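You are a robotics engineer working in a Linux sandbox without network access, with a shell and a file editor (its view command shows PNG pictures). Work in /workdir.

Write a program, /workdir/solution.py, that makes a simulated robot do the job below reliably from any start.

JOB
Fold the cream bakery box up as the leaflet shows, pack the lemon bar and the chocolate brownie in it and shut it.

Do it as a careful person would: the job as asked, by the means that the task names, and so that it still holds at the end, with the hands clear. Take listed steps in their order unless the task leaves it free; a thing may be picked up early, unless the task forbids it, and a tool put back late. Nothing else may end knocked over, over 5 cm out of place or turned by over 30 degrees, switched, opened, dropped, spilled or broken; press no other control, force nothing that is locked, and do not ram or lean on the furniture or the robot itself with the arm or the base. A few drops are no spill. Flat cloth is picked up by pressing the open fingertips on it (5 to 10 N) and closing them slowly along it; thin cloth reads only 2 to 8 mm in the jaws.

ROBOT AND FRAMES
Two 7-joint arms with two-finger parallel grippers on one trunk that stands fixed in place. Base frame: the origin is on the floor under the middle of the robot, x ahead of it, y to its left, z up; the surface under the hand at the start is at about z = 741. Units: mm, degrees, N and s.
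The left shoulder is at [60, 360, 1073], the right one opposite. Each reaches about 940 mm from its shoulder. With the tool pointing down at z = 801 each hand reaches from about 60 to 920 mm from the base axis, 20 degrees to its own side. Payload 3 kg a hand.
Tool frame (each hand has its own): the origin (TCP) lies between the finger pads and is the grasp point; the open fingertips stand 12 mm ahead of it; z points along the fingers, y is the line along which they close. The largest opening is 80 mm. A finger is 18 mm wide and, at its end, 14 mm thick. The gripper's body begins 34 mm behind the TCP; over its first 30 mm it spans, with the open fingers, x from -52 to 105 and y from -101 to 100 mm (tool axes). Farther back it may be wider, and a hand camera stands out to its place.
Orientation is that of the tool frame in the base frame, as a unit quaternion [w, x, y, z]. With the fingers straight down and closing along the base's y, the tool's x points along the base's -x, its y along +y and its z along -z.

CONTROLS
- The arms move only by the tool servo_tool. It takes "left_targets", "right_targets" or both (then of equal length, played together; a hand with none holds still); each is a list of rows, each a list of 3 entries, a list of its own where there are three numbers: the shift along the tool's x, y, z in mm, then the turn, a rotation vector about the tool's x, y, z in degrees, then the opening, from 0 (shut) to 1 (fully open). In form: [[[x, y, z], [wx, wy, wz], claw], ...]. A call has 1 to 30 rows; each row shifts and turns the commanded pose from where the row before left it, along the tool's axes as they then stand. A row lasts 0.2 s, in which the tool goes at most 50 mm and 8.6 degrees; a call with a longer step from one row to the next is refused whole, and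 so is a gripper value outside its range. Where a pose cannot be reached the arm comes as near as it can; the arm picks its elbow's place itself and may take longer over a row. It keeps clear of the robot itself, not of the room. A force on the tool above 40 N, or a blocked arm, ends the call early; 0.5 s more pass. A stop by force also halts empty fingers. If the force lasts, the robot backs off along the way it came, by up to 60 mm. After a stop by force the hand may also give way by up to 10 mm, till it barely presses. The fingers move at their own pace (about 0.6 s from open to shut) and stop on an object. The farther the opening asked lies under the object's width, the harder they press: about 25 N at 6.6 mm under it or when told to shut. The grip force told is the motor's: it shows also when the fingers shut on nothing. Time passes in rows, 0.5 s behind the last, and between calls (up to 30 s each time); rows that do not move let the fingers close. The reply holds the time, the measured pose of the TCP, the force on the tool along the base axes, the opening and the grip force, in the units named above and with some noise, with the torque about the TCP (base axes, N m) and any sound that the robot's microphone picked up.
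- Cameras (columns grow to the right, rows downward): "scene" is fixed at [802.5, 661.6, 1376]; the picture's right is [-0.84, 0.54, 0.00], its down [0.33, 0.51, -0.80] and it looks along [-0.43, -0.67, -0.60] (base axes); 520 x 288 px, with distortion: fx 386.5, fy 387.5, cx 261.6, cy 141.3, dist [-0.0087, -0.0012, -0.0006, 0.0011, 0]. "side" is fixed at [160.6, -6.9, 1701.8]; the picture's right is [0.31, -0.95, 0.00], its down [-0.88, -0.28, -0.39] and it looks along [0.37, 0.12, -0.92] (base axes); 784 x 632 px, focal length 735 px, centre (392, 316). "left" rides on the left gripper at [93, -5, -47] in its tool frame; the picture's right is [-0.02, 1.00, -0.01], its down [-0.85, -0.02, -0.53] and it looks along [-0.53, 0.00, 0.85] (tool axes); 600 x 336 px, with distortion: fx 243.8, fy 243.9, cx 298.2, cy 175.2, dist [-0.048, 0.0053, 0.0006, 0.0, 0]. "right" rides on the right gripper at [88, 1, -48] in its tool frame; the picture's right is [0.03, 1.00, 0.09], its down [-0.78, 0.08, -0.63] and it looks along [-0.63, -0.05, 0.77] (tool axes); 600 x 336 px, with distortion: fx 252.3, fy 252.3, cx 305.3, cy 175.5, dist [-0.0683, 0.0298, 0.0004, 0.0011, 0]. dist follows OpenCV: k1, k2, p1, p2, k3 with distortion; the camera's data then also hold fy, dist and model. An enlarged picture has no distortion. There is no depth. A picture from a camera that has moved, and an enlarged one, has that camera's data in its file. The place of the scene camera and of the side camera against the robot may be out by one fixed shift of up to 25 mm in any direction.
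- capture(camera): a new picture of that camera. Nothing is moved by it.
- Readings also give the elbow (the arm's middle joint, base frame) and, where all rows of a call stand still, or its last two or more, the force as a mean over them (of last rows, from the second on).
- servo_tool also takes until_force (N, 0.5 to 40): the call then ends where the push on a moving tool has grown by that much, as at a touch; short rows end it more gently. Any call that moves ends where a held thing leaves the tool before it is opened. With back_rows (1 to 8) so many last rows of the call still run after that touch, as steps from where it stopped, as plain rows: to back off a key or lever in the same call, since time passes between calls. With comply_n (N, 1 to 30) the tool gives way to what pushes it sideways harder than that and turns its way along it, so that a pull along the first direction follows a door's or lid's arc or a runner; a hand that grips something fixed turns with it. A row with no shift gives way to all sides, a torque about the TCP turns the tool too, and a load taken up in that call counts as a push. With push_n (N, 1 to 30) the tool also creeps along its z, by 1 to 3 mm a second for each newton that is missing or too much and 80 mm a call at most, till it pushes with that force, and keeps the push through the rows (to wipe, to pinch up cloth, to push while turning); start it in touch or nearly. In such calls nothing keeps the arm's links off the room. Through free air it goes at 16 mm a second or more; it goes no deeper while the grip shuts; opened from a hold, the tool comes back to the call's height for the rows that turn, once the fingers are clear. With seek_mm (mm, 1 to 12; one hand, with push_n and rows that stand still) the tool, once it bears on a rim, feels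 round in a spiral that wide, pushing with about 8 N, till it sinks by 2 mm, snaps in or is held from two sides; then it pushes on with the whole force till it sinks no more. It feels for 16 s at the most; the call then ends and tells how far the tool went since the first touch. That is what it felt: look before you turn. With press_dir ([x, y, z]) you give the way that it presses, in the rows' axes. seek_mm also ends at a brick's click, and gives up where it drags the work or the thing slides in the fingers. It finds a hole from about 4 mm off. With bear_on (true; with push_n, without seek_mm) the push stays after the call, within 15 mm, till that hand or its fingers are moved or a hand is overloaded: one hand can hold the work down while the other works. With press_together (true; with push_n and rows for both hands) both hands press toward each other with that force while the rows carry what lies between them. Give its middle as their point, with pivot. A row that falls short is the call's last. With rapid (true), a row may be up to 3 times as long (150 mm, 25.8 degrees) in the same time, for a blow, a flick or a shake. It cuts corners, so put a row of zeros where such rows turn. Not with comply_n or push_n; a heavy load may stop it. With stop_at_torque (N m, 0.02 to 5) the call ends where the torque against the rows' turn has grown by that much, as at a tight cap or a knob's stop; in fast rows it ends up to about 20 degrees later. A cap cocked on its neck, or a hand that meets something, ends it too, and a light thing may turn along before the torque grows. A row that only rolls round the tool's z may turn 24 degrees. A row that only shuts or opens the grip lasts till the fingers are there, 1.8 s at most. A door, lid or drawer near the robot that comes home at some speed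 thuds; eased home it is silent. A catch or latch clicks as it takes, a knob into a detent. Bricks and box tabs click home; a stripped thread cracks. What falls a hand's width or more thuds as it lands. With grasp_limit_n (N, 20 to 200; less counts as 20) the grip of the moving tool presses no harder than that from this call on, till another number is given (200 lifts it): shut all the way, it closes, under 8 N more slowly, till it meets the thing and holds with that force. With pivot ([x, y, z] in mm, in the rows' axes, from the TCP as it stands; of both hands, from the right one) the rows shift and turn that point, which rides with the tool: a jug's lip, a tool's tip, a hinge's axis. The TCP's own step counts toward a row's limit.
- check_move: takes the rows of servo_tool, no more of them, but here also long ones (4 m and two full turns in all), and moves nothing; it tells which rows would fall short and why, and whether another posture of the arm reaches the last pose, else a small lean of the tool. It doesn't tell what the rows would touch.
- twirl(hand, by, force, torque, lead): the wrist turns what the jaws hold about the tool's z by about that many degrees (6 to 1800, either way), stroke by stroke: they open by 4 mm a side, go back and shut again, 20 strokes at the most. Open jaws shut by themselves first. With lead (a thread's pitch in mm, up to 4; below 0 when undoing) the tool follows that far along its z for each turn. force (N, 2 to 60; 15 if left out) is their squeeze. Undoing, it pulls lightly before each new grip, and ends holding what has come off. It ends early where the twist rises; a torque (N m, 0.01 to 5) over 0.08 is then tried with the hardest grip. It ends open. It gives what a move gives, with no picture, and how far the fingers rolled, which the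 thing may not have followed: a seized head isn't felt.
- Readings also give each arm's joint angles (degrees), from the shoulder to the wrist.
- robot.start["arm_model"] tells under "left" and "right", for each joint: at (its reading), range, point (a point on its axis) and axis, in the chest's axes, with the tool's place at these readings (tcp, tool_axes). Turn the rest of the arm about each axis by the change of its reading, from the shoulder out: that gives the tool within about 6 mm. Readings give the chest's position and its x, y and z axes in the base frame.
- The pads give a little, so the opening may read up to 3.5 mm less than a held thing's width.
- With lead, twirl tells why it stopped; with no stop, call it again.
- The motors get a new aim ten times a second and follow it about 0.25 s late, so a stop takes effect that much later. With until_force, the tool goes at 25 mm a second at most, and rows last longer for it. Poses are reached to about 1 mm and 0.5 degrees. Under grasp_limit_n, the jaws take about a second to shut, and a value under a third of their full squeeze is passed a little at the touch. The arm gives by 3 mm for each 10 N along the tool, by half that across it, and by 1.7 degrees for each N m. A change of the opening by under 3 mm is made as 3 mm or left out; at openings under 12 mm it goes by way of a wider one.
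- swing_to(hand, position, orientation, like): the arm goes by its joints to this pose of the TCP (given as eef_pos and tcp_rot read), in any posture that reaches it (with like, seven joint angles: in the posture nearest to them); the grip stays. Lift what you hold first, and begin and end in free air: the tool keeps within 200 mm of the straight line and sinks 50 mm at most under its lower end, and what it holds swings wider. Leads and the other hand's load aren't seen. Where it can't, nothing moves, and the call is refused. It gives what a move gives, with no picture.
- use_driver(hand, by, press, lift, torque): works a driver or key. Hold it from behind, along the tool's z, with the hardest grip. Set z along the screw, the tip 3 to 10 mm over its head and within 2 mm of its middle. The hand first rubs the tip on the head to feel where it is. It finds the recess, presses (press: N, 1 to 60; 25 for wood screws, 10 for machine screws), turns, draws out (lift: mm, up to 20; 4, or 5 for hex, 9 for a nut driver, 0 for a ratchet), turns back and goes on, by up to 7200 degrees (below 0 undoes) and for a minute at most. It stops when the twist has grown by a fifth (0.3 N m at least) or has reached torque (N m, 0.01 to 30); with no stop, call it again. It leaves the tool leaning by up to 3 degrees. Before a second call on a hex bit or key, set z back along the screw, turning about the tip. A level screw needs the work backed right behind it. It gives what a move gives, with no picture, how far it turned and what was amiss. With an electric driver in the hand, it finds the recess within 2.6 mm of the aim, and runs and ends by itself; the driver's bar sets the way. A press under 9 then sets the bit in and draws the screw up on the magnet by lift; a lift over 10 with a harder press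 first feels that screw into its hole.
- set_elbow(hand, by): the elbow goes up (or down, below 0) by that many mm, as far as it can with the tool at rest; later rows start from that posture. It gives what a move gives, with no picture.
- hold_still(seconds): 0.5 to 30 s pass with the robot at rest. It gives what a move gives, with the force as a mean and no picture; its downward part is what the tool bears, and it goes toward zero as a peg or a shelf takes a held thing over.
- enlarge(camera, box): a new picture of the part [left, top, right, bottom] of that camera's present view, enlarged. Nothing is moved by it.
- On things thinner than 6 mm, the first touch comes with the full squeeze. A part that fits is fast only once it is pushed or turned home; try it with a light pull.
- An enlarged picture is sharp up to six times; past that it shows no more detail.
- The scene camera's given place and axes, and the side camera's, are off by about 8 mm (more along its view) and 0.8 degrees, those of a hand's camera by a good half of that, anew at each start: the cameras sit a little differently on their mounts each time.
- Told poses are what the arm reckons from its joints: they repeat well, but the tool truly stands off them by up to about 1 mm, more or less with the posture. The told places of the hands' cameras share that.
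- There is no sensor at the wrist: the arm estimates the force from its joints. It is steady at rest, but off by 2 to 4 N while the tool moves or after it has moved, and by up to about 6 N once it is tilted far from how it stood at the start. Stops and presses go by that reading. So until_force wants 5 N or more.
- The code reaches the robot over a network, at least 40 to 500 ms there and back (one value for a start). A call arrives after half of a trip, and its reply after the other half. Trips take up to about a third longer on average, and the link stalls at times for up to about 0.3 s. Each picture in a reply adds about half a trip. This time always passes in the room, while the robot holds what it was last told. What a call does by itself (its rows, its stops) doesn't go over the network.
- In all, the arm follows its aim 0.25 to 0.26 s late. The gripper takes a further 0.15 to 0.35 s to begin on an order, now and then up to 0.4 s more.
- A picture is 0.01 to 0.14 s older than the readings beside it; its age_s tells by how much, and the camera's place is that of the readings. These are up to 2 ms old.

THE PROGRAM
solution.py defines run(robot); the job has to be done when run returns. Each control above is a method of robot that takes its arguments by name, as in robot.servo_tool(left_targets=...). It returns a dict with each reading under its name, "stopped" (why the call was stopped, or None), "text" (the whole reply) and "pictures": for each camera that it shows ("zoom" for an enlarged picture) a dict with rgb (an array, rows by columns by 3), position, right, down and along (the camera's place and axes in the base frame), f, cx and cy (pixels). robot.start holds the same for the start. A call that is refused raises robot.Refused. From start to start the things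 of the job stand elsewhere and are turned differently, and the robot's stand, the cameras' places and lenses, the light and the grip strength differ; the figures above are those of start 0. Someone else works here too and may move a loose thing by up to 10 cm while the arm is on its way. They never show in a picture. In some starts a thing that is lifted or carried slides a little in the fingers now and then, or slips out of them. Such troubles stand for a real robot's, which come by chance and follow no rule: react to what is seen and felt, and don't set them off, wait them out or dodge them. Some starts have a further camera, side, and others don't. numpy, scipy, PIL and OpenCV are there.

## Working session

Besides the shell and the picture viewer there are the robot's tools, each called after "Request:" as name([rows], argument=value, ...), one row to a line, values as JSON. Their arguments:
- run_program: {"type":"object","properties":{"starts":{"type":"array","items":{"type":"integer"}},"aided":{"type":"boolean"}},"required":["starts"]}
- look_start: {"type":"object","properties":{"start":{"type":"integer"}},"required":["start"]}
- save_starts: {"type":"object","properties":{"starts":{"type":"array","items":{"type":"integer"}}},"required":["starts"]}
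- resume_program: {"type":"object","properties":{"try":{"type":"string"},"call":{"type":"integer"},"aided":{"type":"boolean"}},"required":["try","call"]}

Start 0 reads:
time_s: 0.0
left_eef_pos: [478.4, 375.9, 990.9]
left_tcp_rot: [0.001, -0.001, 1.0, 0.0]
left_force: [0.0, 0.0, 0.0]
left_moment: [0.0, 0.0, 0.0]
left_grip_width: 80.1
left_gripper_force: 0.0
left_joint angles: [-3.3, -15.8, 1.1, 148.8, 0.4, 46.9, -2.4]
left_elbow: [53.0, 357.9, 1399.9]
right_eef_pos: [580.0, -161.9, 994.3]
right_tcp_rot: [0.0, -0.001, 1.0, 0.0]
right_force: [0.0, 0.0, 0.0]
right_moment: [0.0, 0.0, 0.0]
right_grip_width: 80.1
right_gripper_force: 0.1
right_joint angles: [16.0, 6.5, 4.9, 122.3, -0.7, 51.2, 21.3]
right_elbow: [170.9, -321.0, 1377.9]
chest position: [-0.0, 0.1, 1073.1]
chest axes: [[1.0, 0.0001, 0.0], [-0.0001, 1.0, 0.0], [0.0, 0.0, 1.0]]
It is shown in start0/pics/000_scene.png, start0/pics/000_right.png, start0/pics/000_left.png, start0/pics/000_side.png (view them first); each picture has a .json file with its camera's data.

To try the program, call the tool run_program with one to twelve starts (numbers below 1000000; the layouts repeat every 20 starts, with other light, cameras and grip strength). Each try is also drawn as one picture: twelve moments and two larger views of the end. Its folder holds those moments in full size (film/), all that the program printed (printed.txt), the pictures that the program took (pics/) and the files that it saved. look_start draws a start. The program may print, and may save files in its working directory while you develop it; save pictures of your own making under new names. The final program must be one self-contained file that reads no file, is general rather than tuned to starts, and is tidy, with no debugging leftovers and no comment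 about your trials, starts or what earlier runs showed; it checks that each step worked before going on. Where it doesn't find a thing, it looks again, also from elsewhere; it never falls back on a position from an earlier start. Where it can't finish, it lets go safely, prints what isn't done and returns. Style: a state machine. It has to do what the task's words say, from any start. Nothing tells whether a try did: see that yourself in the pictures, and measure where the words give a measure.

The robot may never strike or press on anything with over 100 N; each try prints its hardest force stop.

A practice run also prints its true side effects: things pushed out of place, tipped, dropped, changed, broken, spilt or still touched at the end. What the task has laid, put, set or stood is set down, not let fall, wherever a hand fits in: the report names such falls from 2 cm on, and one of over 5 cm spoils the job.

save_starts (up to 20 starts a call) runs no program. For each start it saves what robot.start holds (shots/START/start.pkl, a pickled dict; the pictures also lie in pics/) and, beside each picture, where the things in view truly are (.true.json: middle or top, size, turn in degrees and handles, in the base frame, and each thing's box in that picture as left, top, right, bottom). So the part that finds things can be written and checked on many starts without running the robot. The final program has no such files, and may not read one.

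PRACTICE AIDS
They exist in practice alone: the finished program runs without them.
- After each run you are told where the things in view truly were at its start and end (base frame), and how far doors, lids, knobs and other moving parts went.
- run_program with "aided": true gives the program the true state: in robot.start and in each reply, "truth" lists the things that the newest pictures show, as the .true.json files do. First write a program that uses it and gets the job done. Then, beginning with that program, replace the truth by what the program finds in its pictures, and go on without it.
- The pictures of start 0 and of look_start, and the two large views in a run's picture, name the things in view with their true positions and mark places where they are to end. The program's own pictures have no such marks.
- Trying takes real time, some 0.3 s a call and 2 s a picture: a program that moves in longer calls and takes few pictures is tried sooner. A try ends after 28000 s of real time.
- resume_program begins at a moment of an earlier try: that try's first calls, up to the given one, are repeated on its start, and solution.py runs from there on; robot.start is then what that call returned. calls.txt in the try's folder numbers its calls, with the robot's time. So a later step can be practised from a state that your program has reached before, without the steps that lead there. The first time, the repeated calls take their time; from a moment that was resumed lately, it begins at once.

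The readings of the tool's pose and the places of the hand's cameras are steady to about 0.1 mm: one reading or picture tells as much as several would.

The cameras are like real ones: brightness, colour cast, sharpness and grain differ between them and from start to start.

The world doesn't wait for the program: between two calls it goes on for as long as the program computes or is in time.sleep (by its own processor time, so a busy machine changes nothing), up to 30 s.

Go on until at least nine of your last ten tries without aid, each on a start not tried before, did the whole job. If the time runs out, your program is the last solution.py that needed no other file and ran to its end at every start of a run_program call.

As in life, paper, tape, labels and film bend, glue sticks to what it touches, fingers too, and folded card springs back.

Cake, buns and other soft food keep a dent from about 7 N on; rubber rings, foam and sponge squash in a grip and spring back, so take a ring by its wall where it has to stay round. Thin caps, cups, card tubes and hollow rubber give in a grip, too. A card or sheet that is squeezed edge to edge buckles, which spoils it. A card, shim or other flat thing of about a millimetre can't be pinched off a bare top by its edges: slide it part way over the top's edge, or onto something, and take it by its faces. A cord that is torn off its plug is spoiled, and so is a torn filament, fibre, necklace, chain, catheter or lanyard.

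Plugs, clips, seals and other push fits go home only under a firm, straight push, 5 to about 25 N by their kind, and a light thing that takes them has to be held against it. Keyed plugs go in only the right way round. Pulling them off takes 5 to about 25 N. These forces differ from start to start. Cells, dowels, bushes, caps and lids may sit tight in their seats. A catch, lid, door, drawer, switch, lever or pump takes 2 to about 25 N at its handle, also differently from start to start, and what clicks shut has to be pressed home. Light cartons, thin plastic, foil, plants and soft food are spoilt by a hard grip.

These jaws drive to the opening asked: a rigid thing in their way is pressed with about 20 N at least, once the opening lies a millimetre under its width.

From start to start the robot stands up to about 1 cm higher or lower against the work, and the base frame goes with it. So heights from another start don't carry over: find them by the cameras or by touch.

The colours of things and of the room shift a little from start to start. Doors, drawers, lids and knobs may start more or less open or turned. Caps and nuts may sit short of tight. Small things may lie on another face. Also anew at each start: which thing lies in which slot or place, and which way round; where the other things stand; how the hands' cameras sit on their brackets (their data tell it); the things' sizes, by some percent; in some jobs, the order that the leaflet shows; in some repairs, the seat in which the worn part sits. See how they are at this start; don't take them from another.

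```bash
cd /workdir; ls -laR . | head -50; cat start0/pics/*.json; nproc; free -g; python3 -V
```

```text
.:
total 16
drwxr-xr-x  4 agent agent 4096 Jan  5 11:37 .
drwxr-xr-x 22 root  root  4096 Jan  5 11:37 ..
drwxr-xr-x  2 agent agent 4096 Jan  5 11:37 pics
drwxr-xr-x  3 agent agent 4096 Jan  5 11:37 start0

./pics:
total 8
drwxr-xr-x 2 agent agent 4096 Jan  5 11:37 .
drwxr-xr-x 4 agent agent 4096 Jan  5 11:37 ..

./start0:
total 12
drwxr-xr-x 3 agent agent 4096 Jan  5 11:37 .
drwxr-xr-x 4 agent agent 4096 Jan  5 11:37 ..
drwxr-xr-x 2 agent agent 4096 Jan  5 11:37 pics

./start0/pics:
total 1420
drwxr-xr-x 2 agent agent   4096 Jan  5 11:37 .
drwxr-xr-x 3 agent agent   4096 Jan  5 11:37 ..
-rw-r--r-- 1 agent agent    271 Jan  1  1970 000_left.json
-rw-r--r-- 1 agent agent 231454 Jan  1  1970 000_left.png
-rw-r--r-- 1 agent agent    277 Jan  1  1970 000_right.json
-rw-r--r-- 1 agent agent 272331 Jan  1  1970 000_right.png
-rw-r--r-- 1 agent agent    276 Jan  1  1970 000_scene.json
-rw-r--r-- 1 agent agent 266159 Jan  1  1970 000_scene.png
-rw-r--r-- 1 agent agent    195 Jan  1  1970 000_side.json
-rw-r--r-- 1 agent agent 654197 Jan  1  1970 000_side.png
{"position": [384.5, 369.9, 1037.8], "right": [0.0178, 0.9998, 0.0107], "down": [0.8493, -0.0208, 0.5276], "along": [0.5277, -0.0003, -0.8494], "f": 243.8, "cx": 298.2, "cy": 175.2, "fy": 243.9, "dist": [-0.048, 0.0053, 0.0006, 0.0, 0], "model": "radial", "age_s": 0.101}{"position": [492.0, -161.3, 1042.6], "right": [-0.0274, 0.9956, -0.0897], "down": [0.7766, 0.0777, 0.6251], "along": [0.6293, -0.0525, -0.7754], "f": 252.3, "cx": 305.3, "cy": 175.5, "fy": 252.3, "dist": [-0.0683, 0.0298, 0.0004, 0.0011, 0], "model": "radial", "age_s": 0.116}{"position": [802.5, 661.6, 1376.0], "right": [-0.8408, 0.5414, 0.0], "down": [0.3264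, 0.5069, -0.7978], "along": [-0.4319, -0.6708, -0.6029], "f": 386.5, "cx": 261.6, "cy": 141.3, "fy": 387.5, "dist": [-0.0087, -0.0012, -0.0006, 0.0011, 0], "model": "radial", "age_s": 0.111}{"position": [160.6, -6.9, 1701.8], "right": [0.3059, -0.9521, 0.0], "down": [-0.8767, -0.2817, -0.3899], "along": [0.3712, 0.1193, -0.9209], "f": 735.0, "cx": 392.0, "cy": 316.0, "age_s": 0.121}2
               total        used        free      shared  buff/cache   available
Mem:               3           0           3           0           0           3
Swap:              0           0           0
Python 3.13.15
```

View /workdir/start0/pics/000_scene.png

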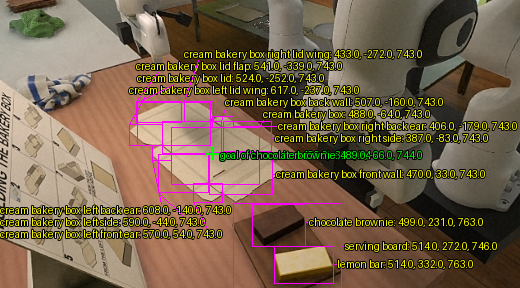

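View /workdir/start0/pics/000_side.png

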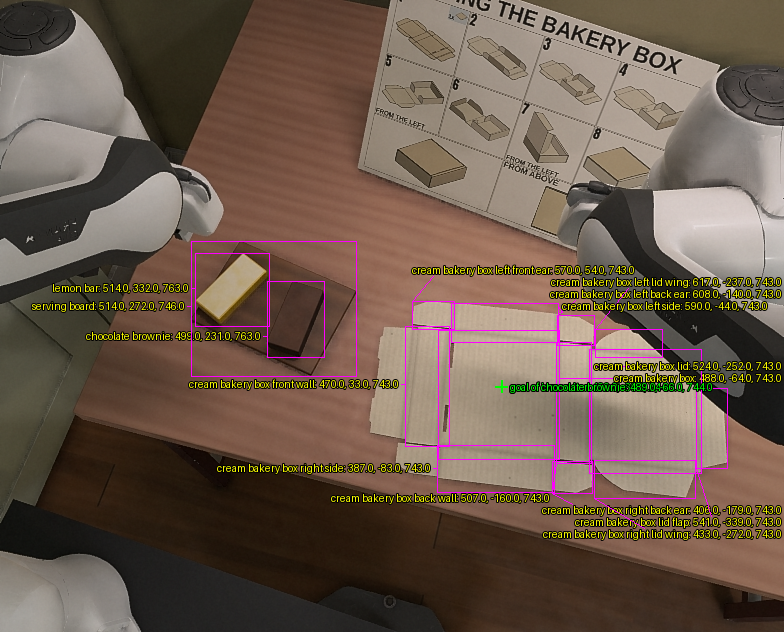

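View /workdir/start0/pics/000_left.png

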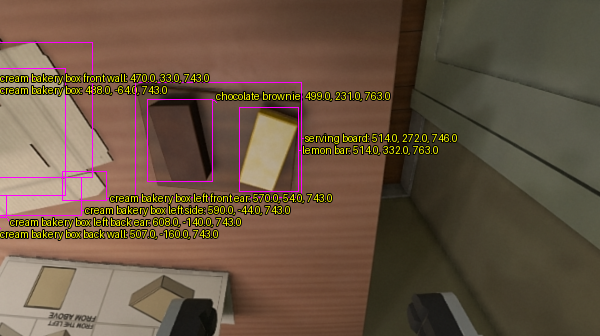

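View /workdir/start0/pics/000_right.png

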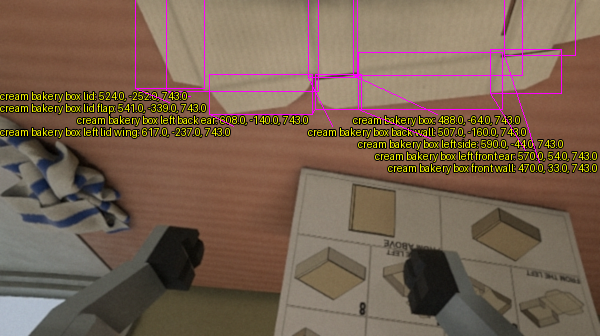

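Request:
save_starts(starts=[0,1,2,3,4,5,6,7,8,9,10,11,12,13,14,15,16,17,18,19])

```text
shots/0: start.pkl, pics/000_scene.true.json, pics/000_right.true.json, pics/000_left.true.json, pics/000_side.true.json
shots/1: start.pkl, pics/000_scene.true.json, pics/000_right.true.json, pics/000_left.true.json, pics/000_side.true.json
shots/2: start.pkl, pics/000_scene.true.json, pics/000_right.true.json, pics/000_left.true.json, pics/000_side.true.json
shots/3: start.pkl, pics/000_scene.true.json, pics/000_right.true.json, pics/000_left.true.json, pics/000_side.true.json
shots/4: start.pkl, pics/000_scene.true.json, pics/000_right.true.json, pics/000_left.true.json, pics/000_side.true.json
shots/5: start.pkl, pics/000_scene.true.json, pics/000_right.true.json, pics/000_left.true.json, pics/000_side.true.json
shots/6: start.pkl, pics/000_scene.true.json, pics/000_right.true.json, pics/000_left.true.json, pics/000_side.true.json
shots/7: start.pkl, pics/000_scene.true.json, pics/000_right.true.json, pics/000_left.true.json, pics/000_side.true.json
shots/8: start.pkl, pics/000_scene.true.json, pics/000_right.true.json, pics/000_left.true.json, pics/000_side.true.json
shots/9: start.pkl, pics/000_scene.true.json, pics/000_right.true.json, pics/000_left.true.json, pics/000_side.true.json
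shots/10: start.pkl, pics/000_scene.true.json, pics/000_right.true.json, pics/000_left.true.json, pics/000_side.true.json
shots/11: start.pkl, pics/000_scene.true.json, pics/000_right.true.json, pics/000_left.true.json, pics/000_side.true.json
shots/12: start.pkl, pics/000_scene.true.json, pics/000_right.true.json, pics/000_left.true.json, pics/000_side.true.json
shots/13: start.pkl, pics/000_scene.true.json, pics/000_right.true.json, pics/000_left.true.json, pics/000_side.true.json
shots/14: start.pkl, pics/000_scene.true.json, pics/000_right.true.json, pics/000_left.true.json, pics/000_side.true.json
shots/15: start.pkl, pics/000_scene.true.json, pics/000_right.true.json, pics/000_left.true.json, pics/000_side.true.json
shots/16: start.pkl, pics/000_scene.true.json, pics/000_right.true.json, pics/000_left.true.json, pics/000_side.true.json
shots/17: start.pkl, pics/000_scene.true.json, pics/000_right.true.json, pics/000_left.true.json, pics/000_side.true.json
shots/18: start.pkl, pics/000_scene.true.json, pics/000_right.true.json, pics/000_left.true.json, pics/000_side.true.json
shots/19: start.pkl, pics/000_scene.true.json, pics/000_right.true.json, pics/000_left.true.json, pics/000_side.true.json
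```

```bash
cd /workdir; ls shots/0 shots/0/pics; cat shots/0/pics/000_side.true.json; python3 -c "
import pickle
s=pickle.load(open('shots/0/start.pkl','rb'))
for k,v in s.items():
    if k=='pictures':
        for c,p in v.items(): print(c,{a:(b if a!='rgb' else b.shape) for a,b in p.items()})
    else: print(k,v)
"; pip list 2>/dev/null
```

```text
shots/0:
pics
start.pkl

shots/0/pics:
000_left.json
000_left.png
000_left.true.json
000_right.json
000_right.png
000_right.true.json
000_scene.json
000_scene.png
000_scene.true.json
000_side.json
000_side.png
000_side.true.json
{"time_s": 0.0, "things": [{"name": "cream bakery box", "centre": [488.0, -64.0, 743.0], "size": [163.0, 153.0, 3.0], "yaw": -169.0, "tilt": 0, "foot_top_z": [741.0, 744.0], "box": [438, 330, 559, 459]}, {"name": "lemon bar", "centre": [514.0, 332.0, 763.0], "size": [96.0, 46.0, 25.0], "yaw": 159.0, "tilt": 0, "foot_top_z": [751.0, 775.0], "box": [195, 253, 269, 326]}, {"name": "cream bakery box inside", "top": [489.0, -66.0, 744.0], "size": [136.0, 116.0], "yaw": -169.0}, {"name": "chocolate brownie", "centre": [499.0, 231.0, 763.0], "size": [96.0, 46.0, 25.0], "yaw": 179.0, "tilt": 0, "foot_top_z": [751.0, 775.0], "box": [267, 281, 324, 357]}, {"name": "cream bakery box left back ear", "centre": [608.0, -140.0, 743.0], "handles": [[603.0, -160.0, 743.0]], "moves": "turns", "axis": [-0.98, -0.19, 0.0], "pivot": [604.0, -116.0, 743.0], "now": 0.0, "shut_open": [90.0, 0.0], "box": [557, 315, 594, 345]}, {"name": "cream bakery box back wall", "centre": [507.0, -160.0, 743.0], "moves": "turns", "axis": [-0.98, -0.19, 0.0], "pivot": [503.0, -139.0, 743.0], "now": -0.0, "shut_open": [90.0, 0.0], "box": [556, 342, 591, 463]}, {"name": "cream bakery box left lid wing", "centre": [617.0, -237.0, 743.0], "handles":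 [[629.0, -244.0, 743.0]], "moves": "turns", "axis": [0.19, -0.98, 0.0], "pivot": [600.0, -237.0, 743.0], "now": 0.0, "shut_open": [90.0, 0.0], "box": [595, 329, 662, 357]}, {"name": "serving board", "centre": [514.0, 272.0, 746.0], "size": [139.0, 190.0, 9.0], "yaw": -8.0, "tilt": 0, "foot_top_z": [741.0, 751.0], "box": [191, 241, 356, 376]}, {"name": "cream bakery box lid", "centre": [524.0, -252.0, 743.0], "moves": "turns", "axis": [-0.98, -0.19, 0.0], "pivot": [511.0, -181.0, 743.0], "now": 0.0, "shut_open": [90.0, 0.0], "box": [589, 349, 701, 473]}, {"name": "cream bakery box left side", "centre": [590.0, -44.0, 743.0], "moves": "turns", "axis": [0.19, -0.98, 0.0], "pivot": [568.0, -48.0, 743.0], "now": 0.0, "shut_open": [90.0, 0.0], "box": [451, 303, 558, 342]}, {"name": "cream bakery box right back ear", "centre": [406.0, -179.0, 743.0], "handles": [[413.0, -196.0, 743.0]], "moves": "turns", "axis": [-0.98, -0.19, 0.0], "pivot": [400.0, -155.0, 743.0], "now": 0.0, "shut_open": [90.0, 0.0], "box": [552, 461, 592, 493]}, {"name": "cream bakery box lid flap", "centre": [541.0, -339.0, 743.0], "handles": [[543.0, -348.0, 743.0]], "moves": "turns", "axis": [-0.98, -0.19, 0.0], "pivot": [538.0, -322.0, 743.0], "now": 0.0, "shut_open": [90.0, 0.0], "box": [696, 388, 727, 468]}, {"name": "cream bakery box right lid wing", "centre": [433.0, -272.0, 743.0], "handles": [[425.0, -283.0, 743.0]], "moves": "turns", "axis": [-0.19, 0.98, 0.0], "pivot": [449.0, -266.0, 743.0], "now": 0.0, "shut_open": [90.0, 0.0], "box": [594, 460, 695, 498]}, {"name": "cream bakery box right side", "centre": [387.0, -83.0, 743.0], "moves": "turns", "axis": [-0.19, 0.98, 0.0], "pivot": [408.0, -79.0, 743.0], "now": 0.0, "shut_open": [90.0, 0.0], "box": [437, 445, 554, 492]}, {"name": "cream bakery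 box left front ear", "centre": [570.0, 54.0, 743.0], "handles": [[558.0, 73.0, 743.0]], "moves": "turns", "axis": [0.98, 0.19, 0.0], "pivot": [576.0, 28.0, 743.0], "now": -0.0, "shut_open": [90.0, 0.0], "box": [412, 301, 454, 329]}, {"name": "cream bakery box front wall", "centre": [470.0, 33.0, 743.0], "moves": "turns", "axis": [0.98, 0.19, 0.0], "pivot": [474.0, 11.0, 743.0], "now": -0.0, "shut_open": [90.0, 0.0], "box": [405, 326, 449, 446]}]}stopped None
text time_s: 0.0
left_eef_pos: [478.4, 375.9, 990.9]
left_tcp_rot: [0.001, -0.001, 1.0, 0.0]
left_force: [0.0, 0.0, 0.0]
left_moment: [0.0, 0.0, 0.0]
left_grip_width: 80.1
left_gripper_force: 0.0
left_joint angles: [-3.3, -15.8, 1.1, 148.8, 0.4, 46.9, -2.4]
left_elbow: [53.0, 357.9, 1399.9]
right_eef_pos: [580.0, -161.9, 994.3]
right_tcp_rot: [0.0, -0.001, 1.0, 0.0]
right_force: [0.0, 0.0, 0.0]
right_moment: [0.0, 0.0, 0.0]
right_grip_width: 80.1
right_gripper_force: 0.1
right_joint angles: [16.0, 6.5, 4.9, 122.3, -0.7, 51.2, 21.3]
right_elbow: [170.9, -321.0, 1377.9]
chest position: [-0.0, 0.1, 1073.1]
chest axes: [[1.0, 0.0001, 0.0], [-0.0001, 1.0, 0.0], [0.0, 0.0, 1.0]]
time_s 0.0
left_eef_pos [478.4, 375.9, 990.9]
left_tcp_rot [0.001, -0.001, 1.0, 0.0]
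left_force [0.0, 0.0, 0.0]
left_moment [0.0, 0.0, 0.0]
left_grip_width 80.1
left_gripper_force 0.0
left_joint angles [-3.3, -15.8, 1.1, 148.8, 0.4, 46.9, -2.4]
left_elbow [53.0, 357.9, 1399.9]
right_eef_pos [580.0, -161.9, 994.3]
right_tcp_rot [0.0, -0.001, 1.0, 0.0]
right_force [0.0, 0.0, 0.0]
right_moment [0.0, 0.0, 0.0]
right_grip_width 80.1
right_gripper_force 0.1
right_joint angles [16.0, 6.5, 4.9, 122.3, -0.7, 51.2, 21.3]
right_elbow [170.9, -321.0, 1377.9]
chest position [-0.0, 0.1, 1073.1]
chest axes [[1.0, 0.0001, 0.0], [-0.0001, 1.0, 0.0], [0.0, 0.0, 1.0]]
scene {'position': array([ 802.5,  661.6, 1376. ]), 'right': array([-0.8408,  0.5414,  0.    ]), 'down': array([ 0.3264,  0.5069, -0.7978]), 'along': array([-0.4319, -0.6708, -0.6029]), 'f': 386.5, 'cx': 261.6, 'cy': 141.3, 'fy': 387.5, 'dist': array([-0.0087, -0.0012, -0.0006,  0.0011,  0.    ]), 'model': 'radial', 'age_s': 0.111, 'rgb': (288, 520, 3)}
right {'position': array([ 492. , -161.3, 1042.6]), 'right': array([-0.0274,  0.9956, -0.0897]), 'down': array([0.7766, 0.0777, 0.6251]), 'along': array([ 0.6293, -0.0525, -0.7754]), 'f': 252.3, 'cx': 305.3, 'cy': 175.5, 'fy': 252.3, 'dist': array([-0.0683,  0.0298,  0.0004,  0.0011,  0.    ]), 'model': 'radial', 'age_s': 0.116, 'rgb': (336, 600, 3)}
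left {'position': array([ 384.5,  369.9, 1037.8]), 'right': array([0.0178, 0.9998, 0.0107]), 'down': array([ 0.8493, -0.0208,  0.5276]), 'along': array([ 5.277e-01, -3.000e-04, -8.494e-01]), 'f': 243.8, 'cx': 298.2, 'cy': 175.2, 'fy': 243.9, 'dist': array([-0.048 ,  0.0053,  0.0006,  0.    ,  0.    ]), 'model': 'radial', 'age_s': 0.101, 'rgb': (336, 600, 3)}
side {'position': array([ 160.6,   -6.9, 1701.8]), 'right': array([ 0.3059, -0.9521,  0.    ]), 'down': array([-0.8767, -0.2817, -0.3899]), 'along': array([ 0.3712,  0.1193, -0.9209]), 'f': 735.0, 'cx': 392.0, 'cy': 316.0, 'age_s': 0.121, 'rgb': (632, 784, 3)}
arm_model {'left': {'at': [-3.27, -15.78, 1.12, 148.82, 0.4, 46.86, -2.4], 'range': [[-164.0, 164.0], [-99.0, 99.0], [-164.0, 164.0], [6.0, 174.0], [-164.0, 164.0], [-33.0, 179.0], [-209.0, 119.0]], 'point': [[60.0, 360.0, 0.0], [60.0, 360.0, 0.0], [-25.8, 355.1, 304.1], [53.5, 358.0, 326.5], [390.2, 372.0, 124.7], [390.2, 372.0, 124.7], [478.3, 375.8, 17.9]], 'axis': [[0.0, 0.0, -1.0], [-0.057, 0.9984, 0.0], [0.2716, 0.0155, -0.9623], [-0.0382, 0.9993, 0.0053], [-0.7302, -0.0316, 0.6825], [-0.0431, 0.9991, 0.0001], [-0.0017, -0.0002, 1.0]], 'slides': [False, False, False, False, False, False, False], 'tcp': [478.5, 375.8, -82.1], 'tool_axes': [[-1.0, -0.0012, -0.0017], [-0.0012, 1.0, 0.0002], [0.0017, 0.0002, -1.0]]}, 'right': {'at': [16.03, 6.51, 4.91, 122.32, -0.69, 51.22, 21.3], 'range': [[-164.0, 164.0], [-99.0, 99.0], [-164.0, 164.0], [6.0, 174.0], [-164.0, 164.0], [-33.0, 179.0], [-209.0, 119.0]], 'point': [[60.0, -360.0, 0.0], [60.0, -360.0, 0.0], [94.4, -350.1, 314.0], [171.0, -320.8, 304.7], [498.2, -193.9, 128.4], [498.2, -193.9, 128.4], [580.1, -161.9, 21.3]], 'axis': [[0.0, 0.0, 1.0], [-0.2761, 0.9611, 0.0], [0.1089, 0.0313, 0.9936], [-0.3569, 0.9341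, 0.0097], [0.7259, 0.2838, -0.6265], [-0.364, 0.9314, 0.0003], [-0.0003, 0.0002, -1.0]], 'slides': [False, False, False, False, False, False, False], 'tcp': [580.1, -161.8, -78.7], 'tool_axes': [[-1.0, -0.0008, 0.0003], [-0.0008, 1.0, 0.0002], [-0.0003, 0.0002, -1.0]]}}
```

```bash
cd /workdir; mkdir -p v; python3 -c "
import pickle,cv2,numpy as np
for g in range(2):
  ims=[]
  for i in range(g*10,g*10+10):
    s=pickle.load(open(f'shots/{i}/start.pkl','rb'))
    im=s['pictures']['side']['rgb'][:,:,::-1].copy()
    im=cv2.resize(im,None,fx=.6,fy=.6,interpolation=cv2.INTER_AREA)
    cv2.putText(im,str(i),(5,370),0,1,(0,255,255),2)
    ims.append(im)
  ims+= [ims[0]*0]*2
  cv2.imwrite(f'v/side{g}.png',np.vstack([np.hstack(ims[k*4:k*4+4]) for k in range(3)]))
ims=[]
for i in range(20):
    s=pickle.load(open(f'shots/{i}/start.pkl','rb'))
    im=s['pictures']['scene']['rgb'][:,:,::-1].copy()
    cv2.putText(im,str(i),(5,30),0,1,(0,255,255),2)
    ims.append(im)
cv2.imwrite(f'v/scene.png',np.vstack([np.hstack(ims[k*4:k*4+4]) for k in range(5)]))
"
```

```text
(no output)
```

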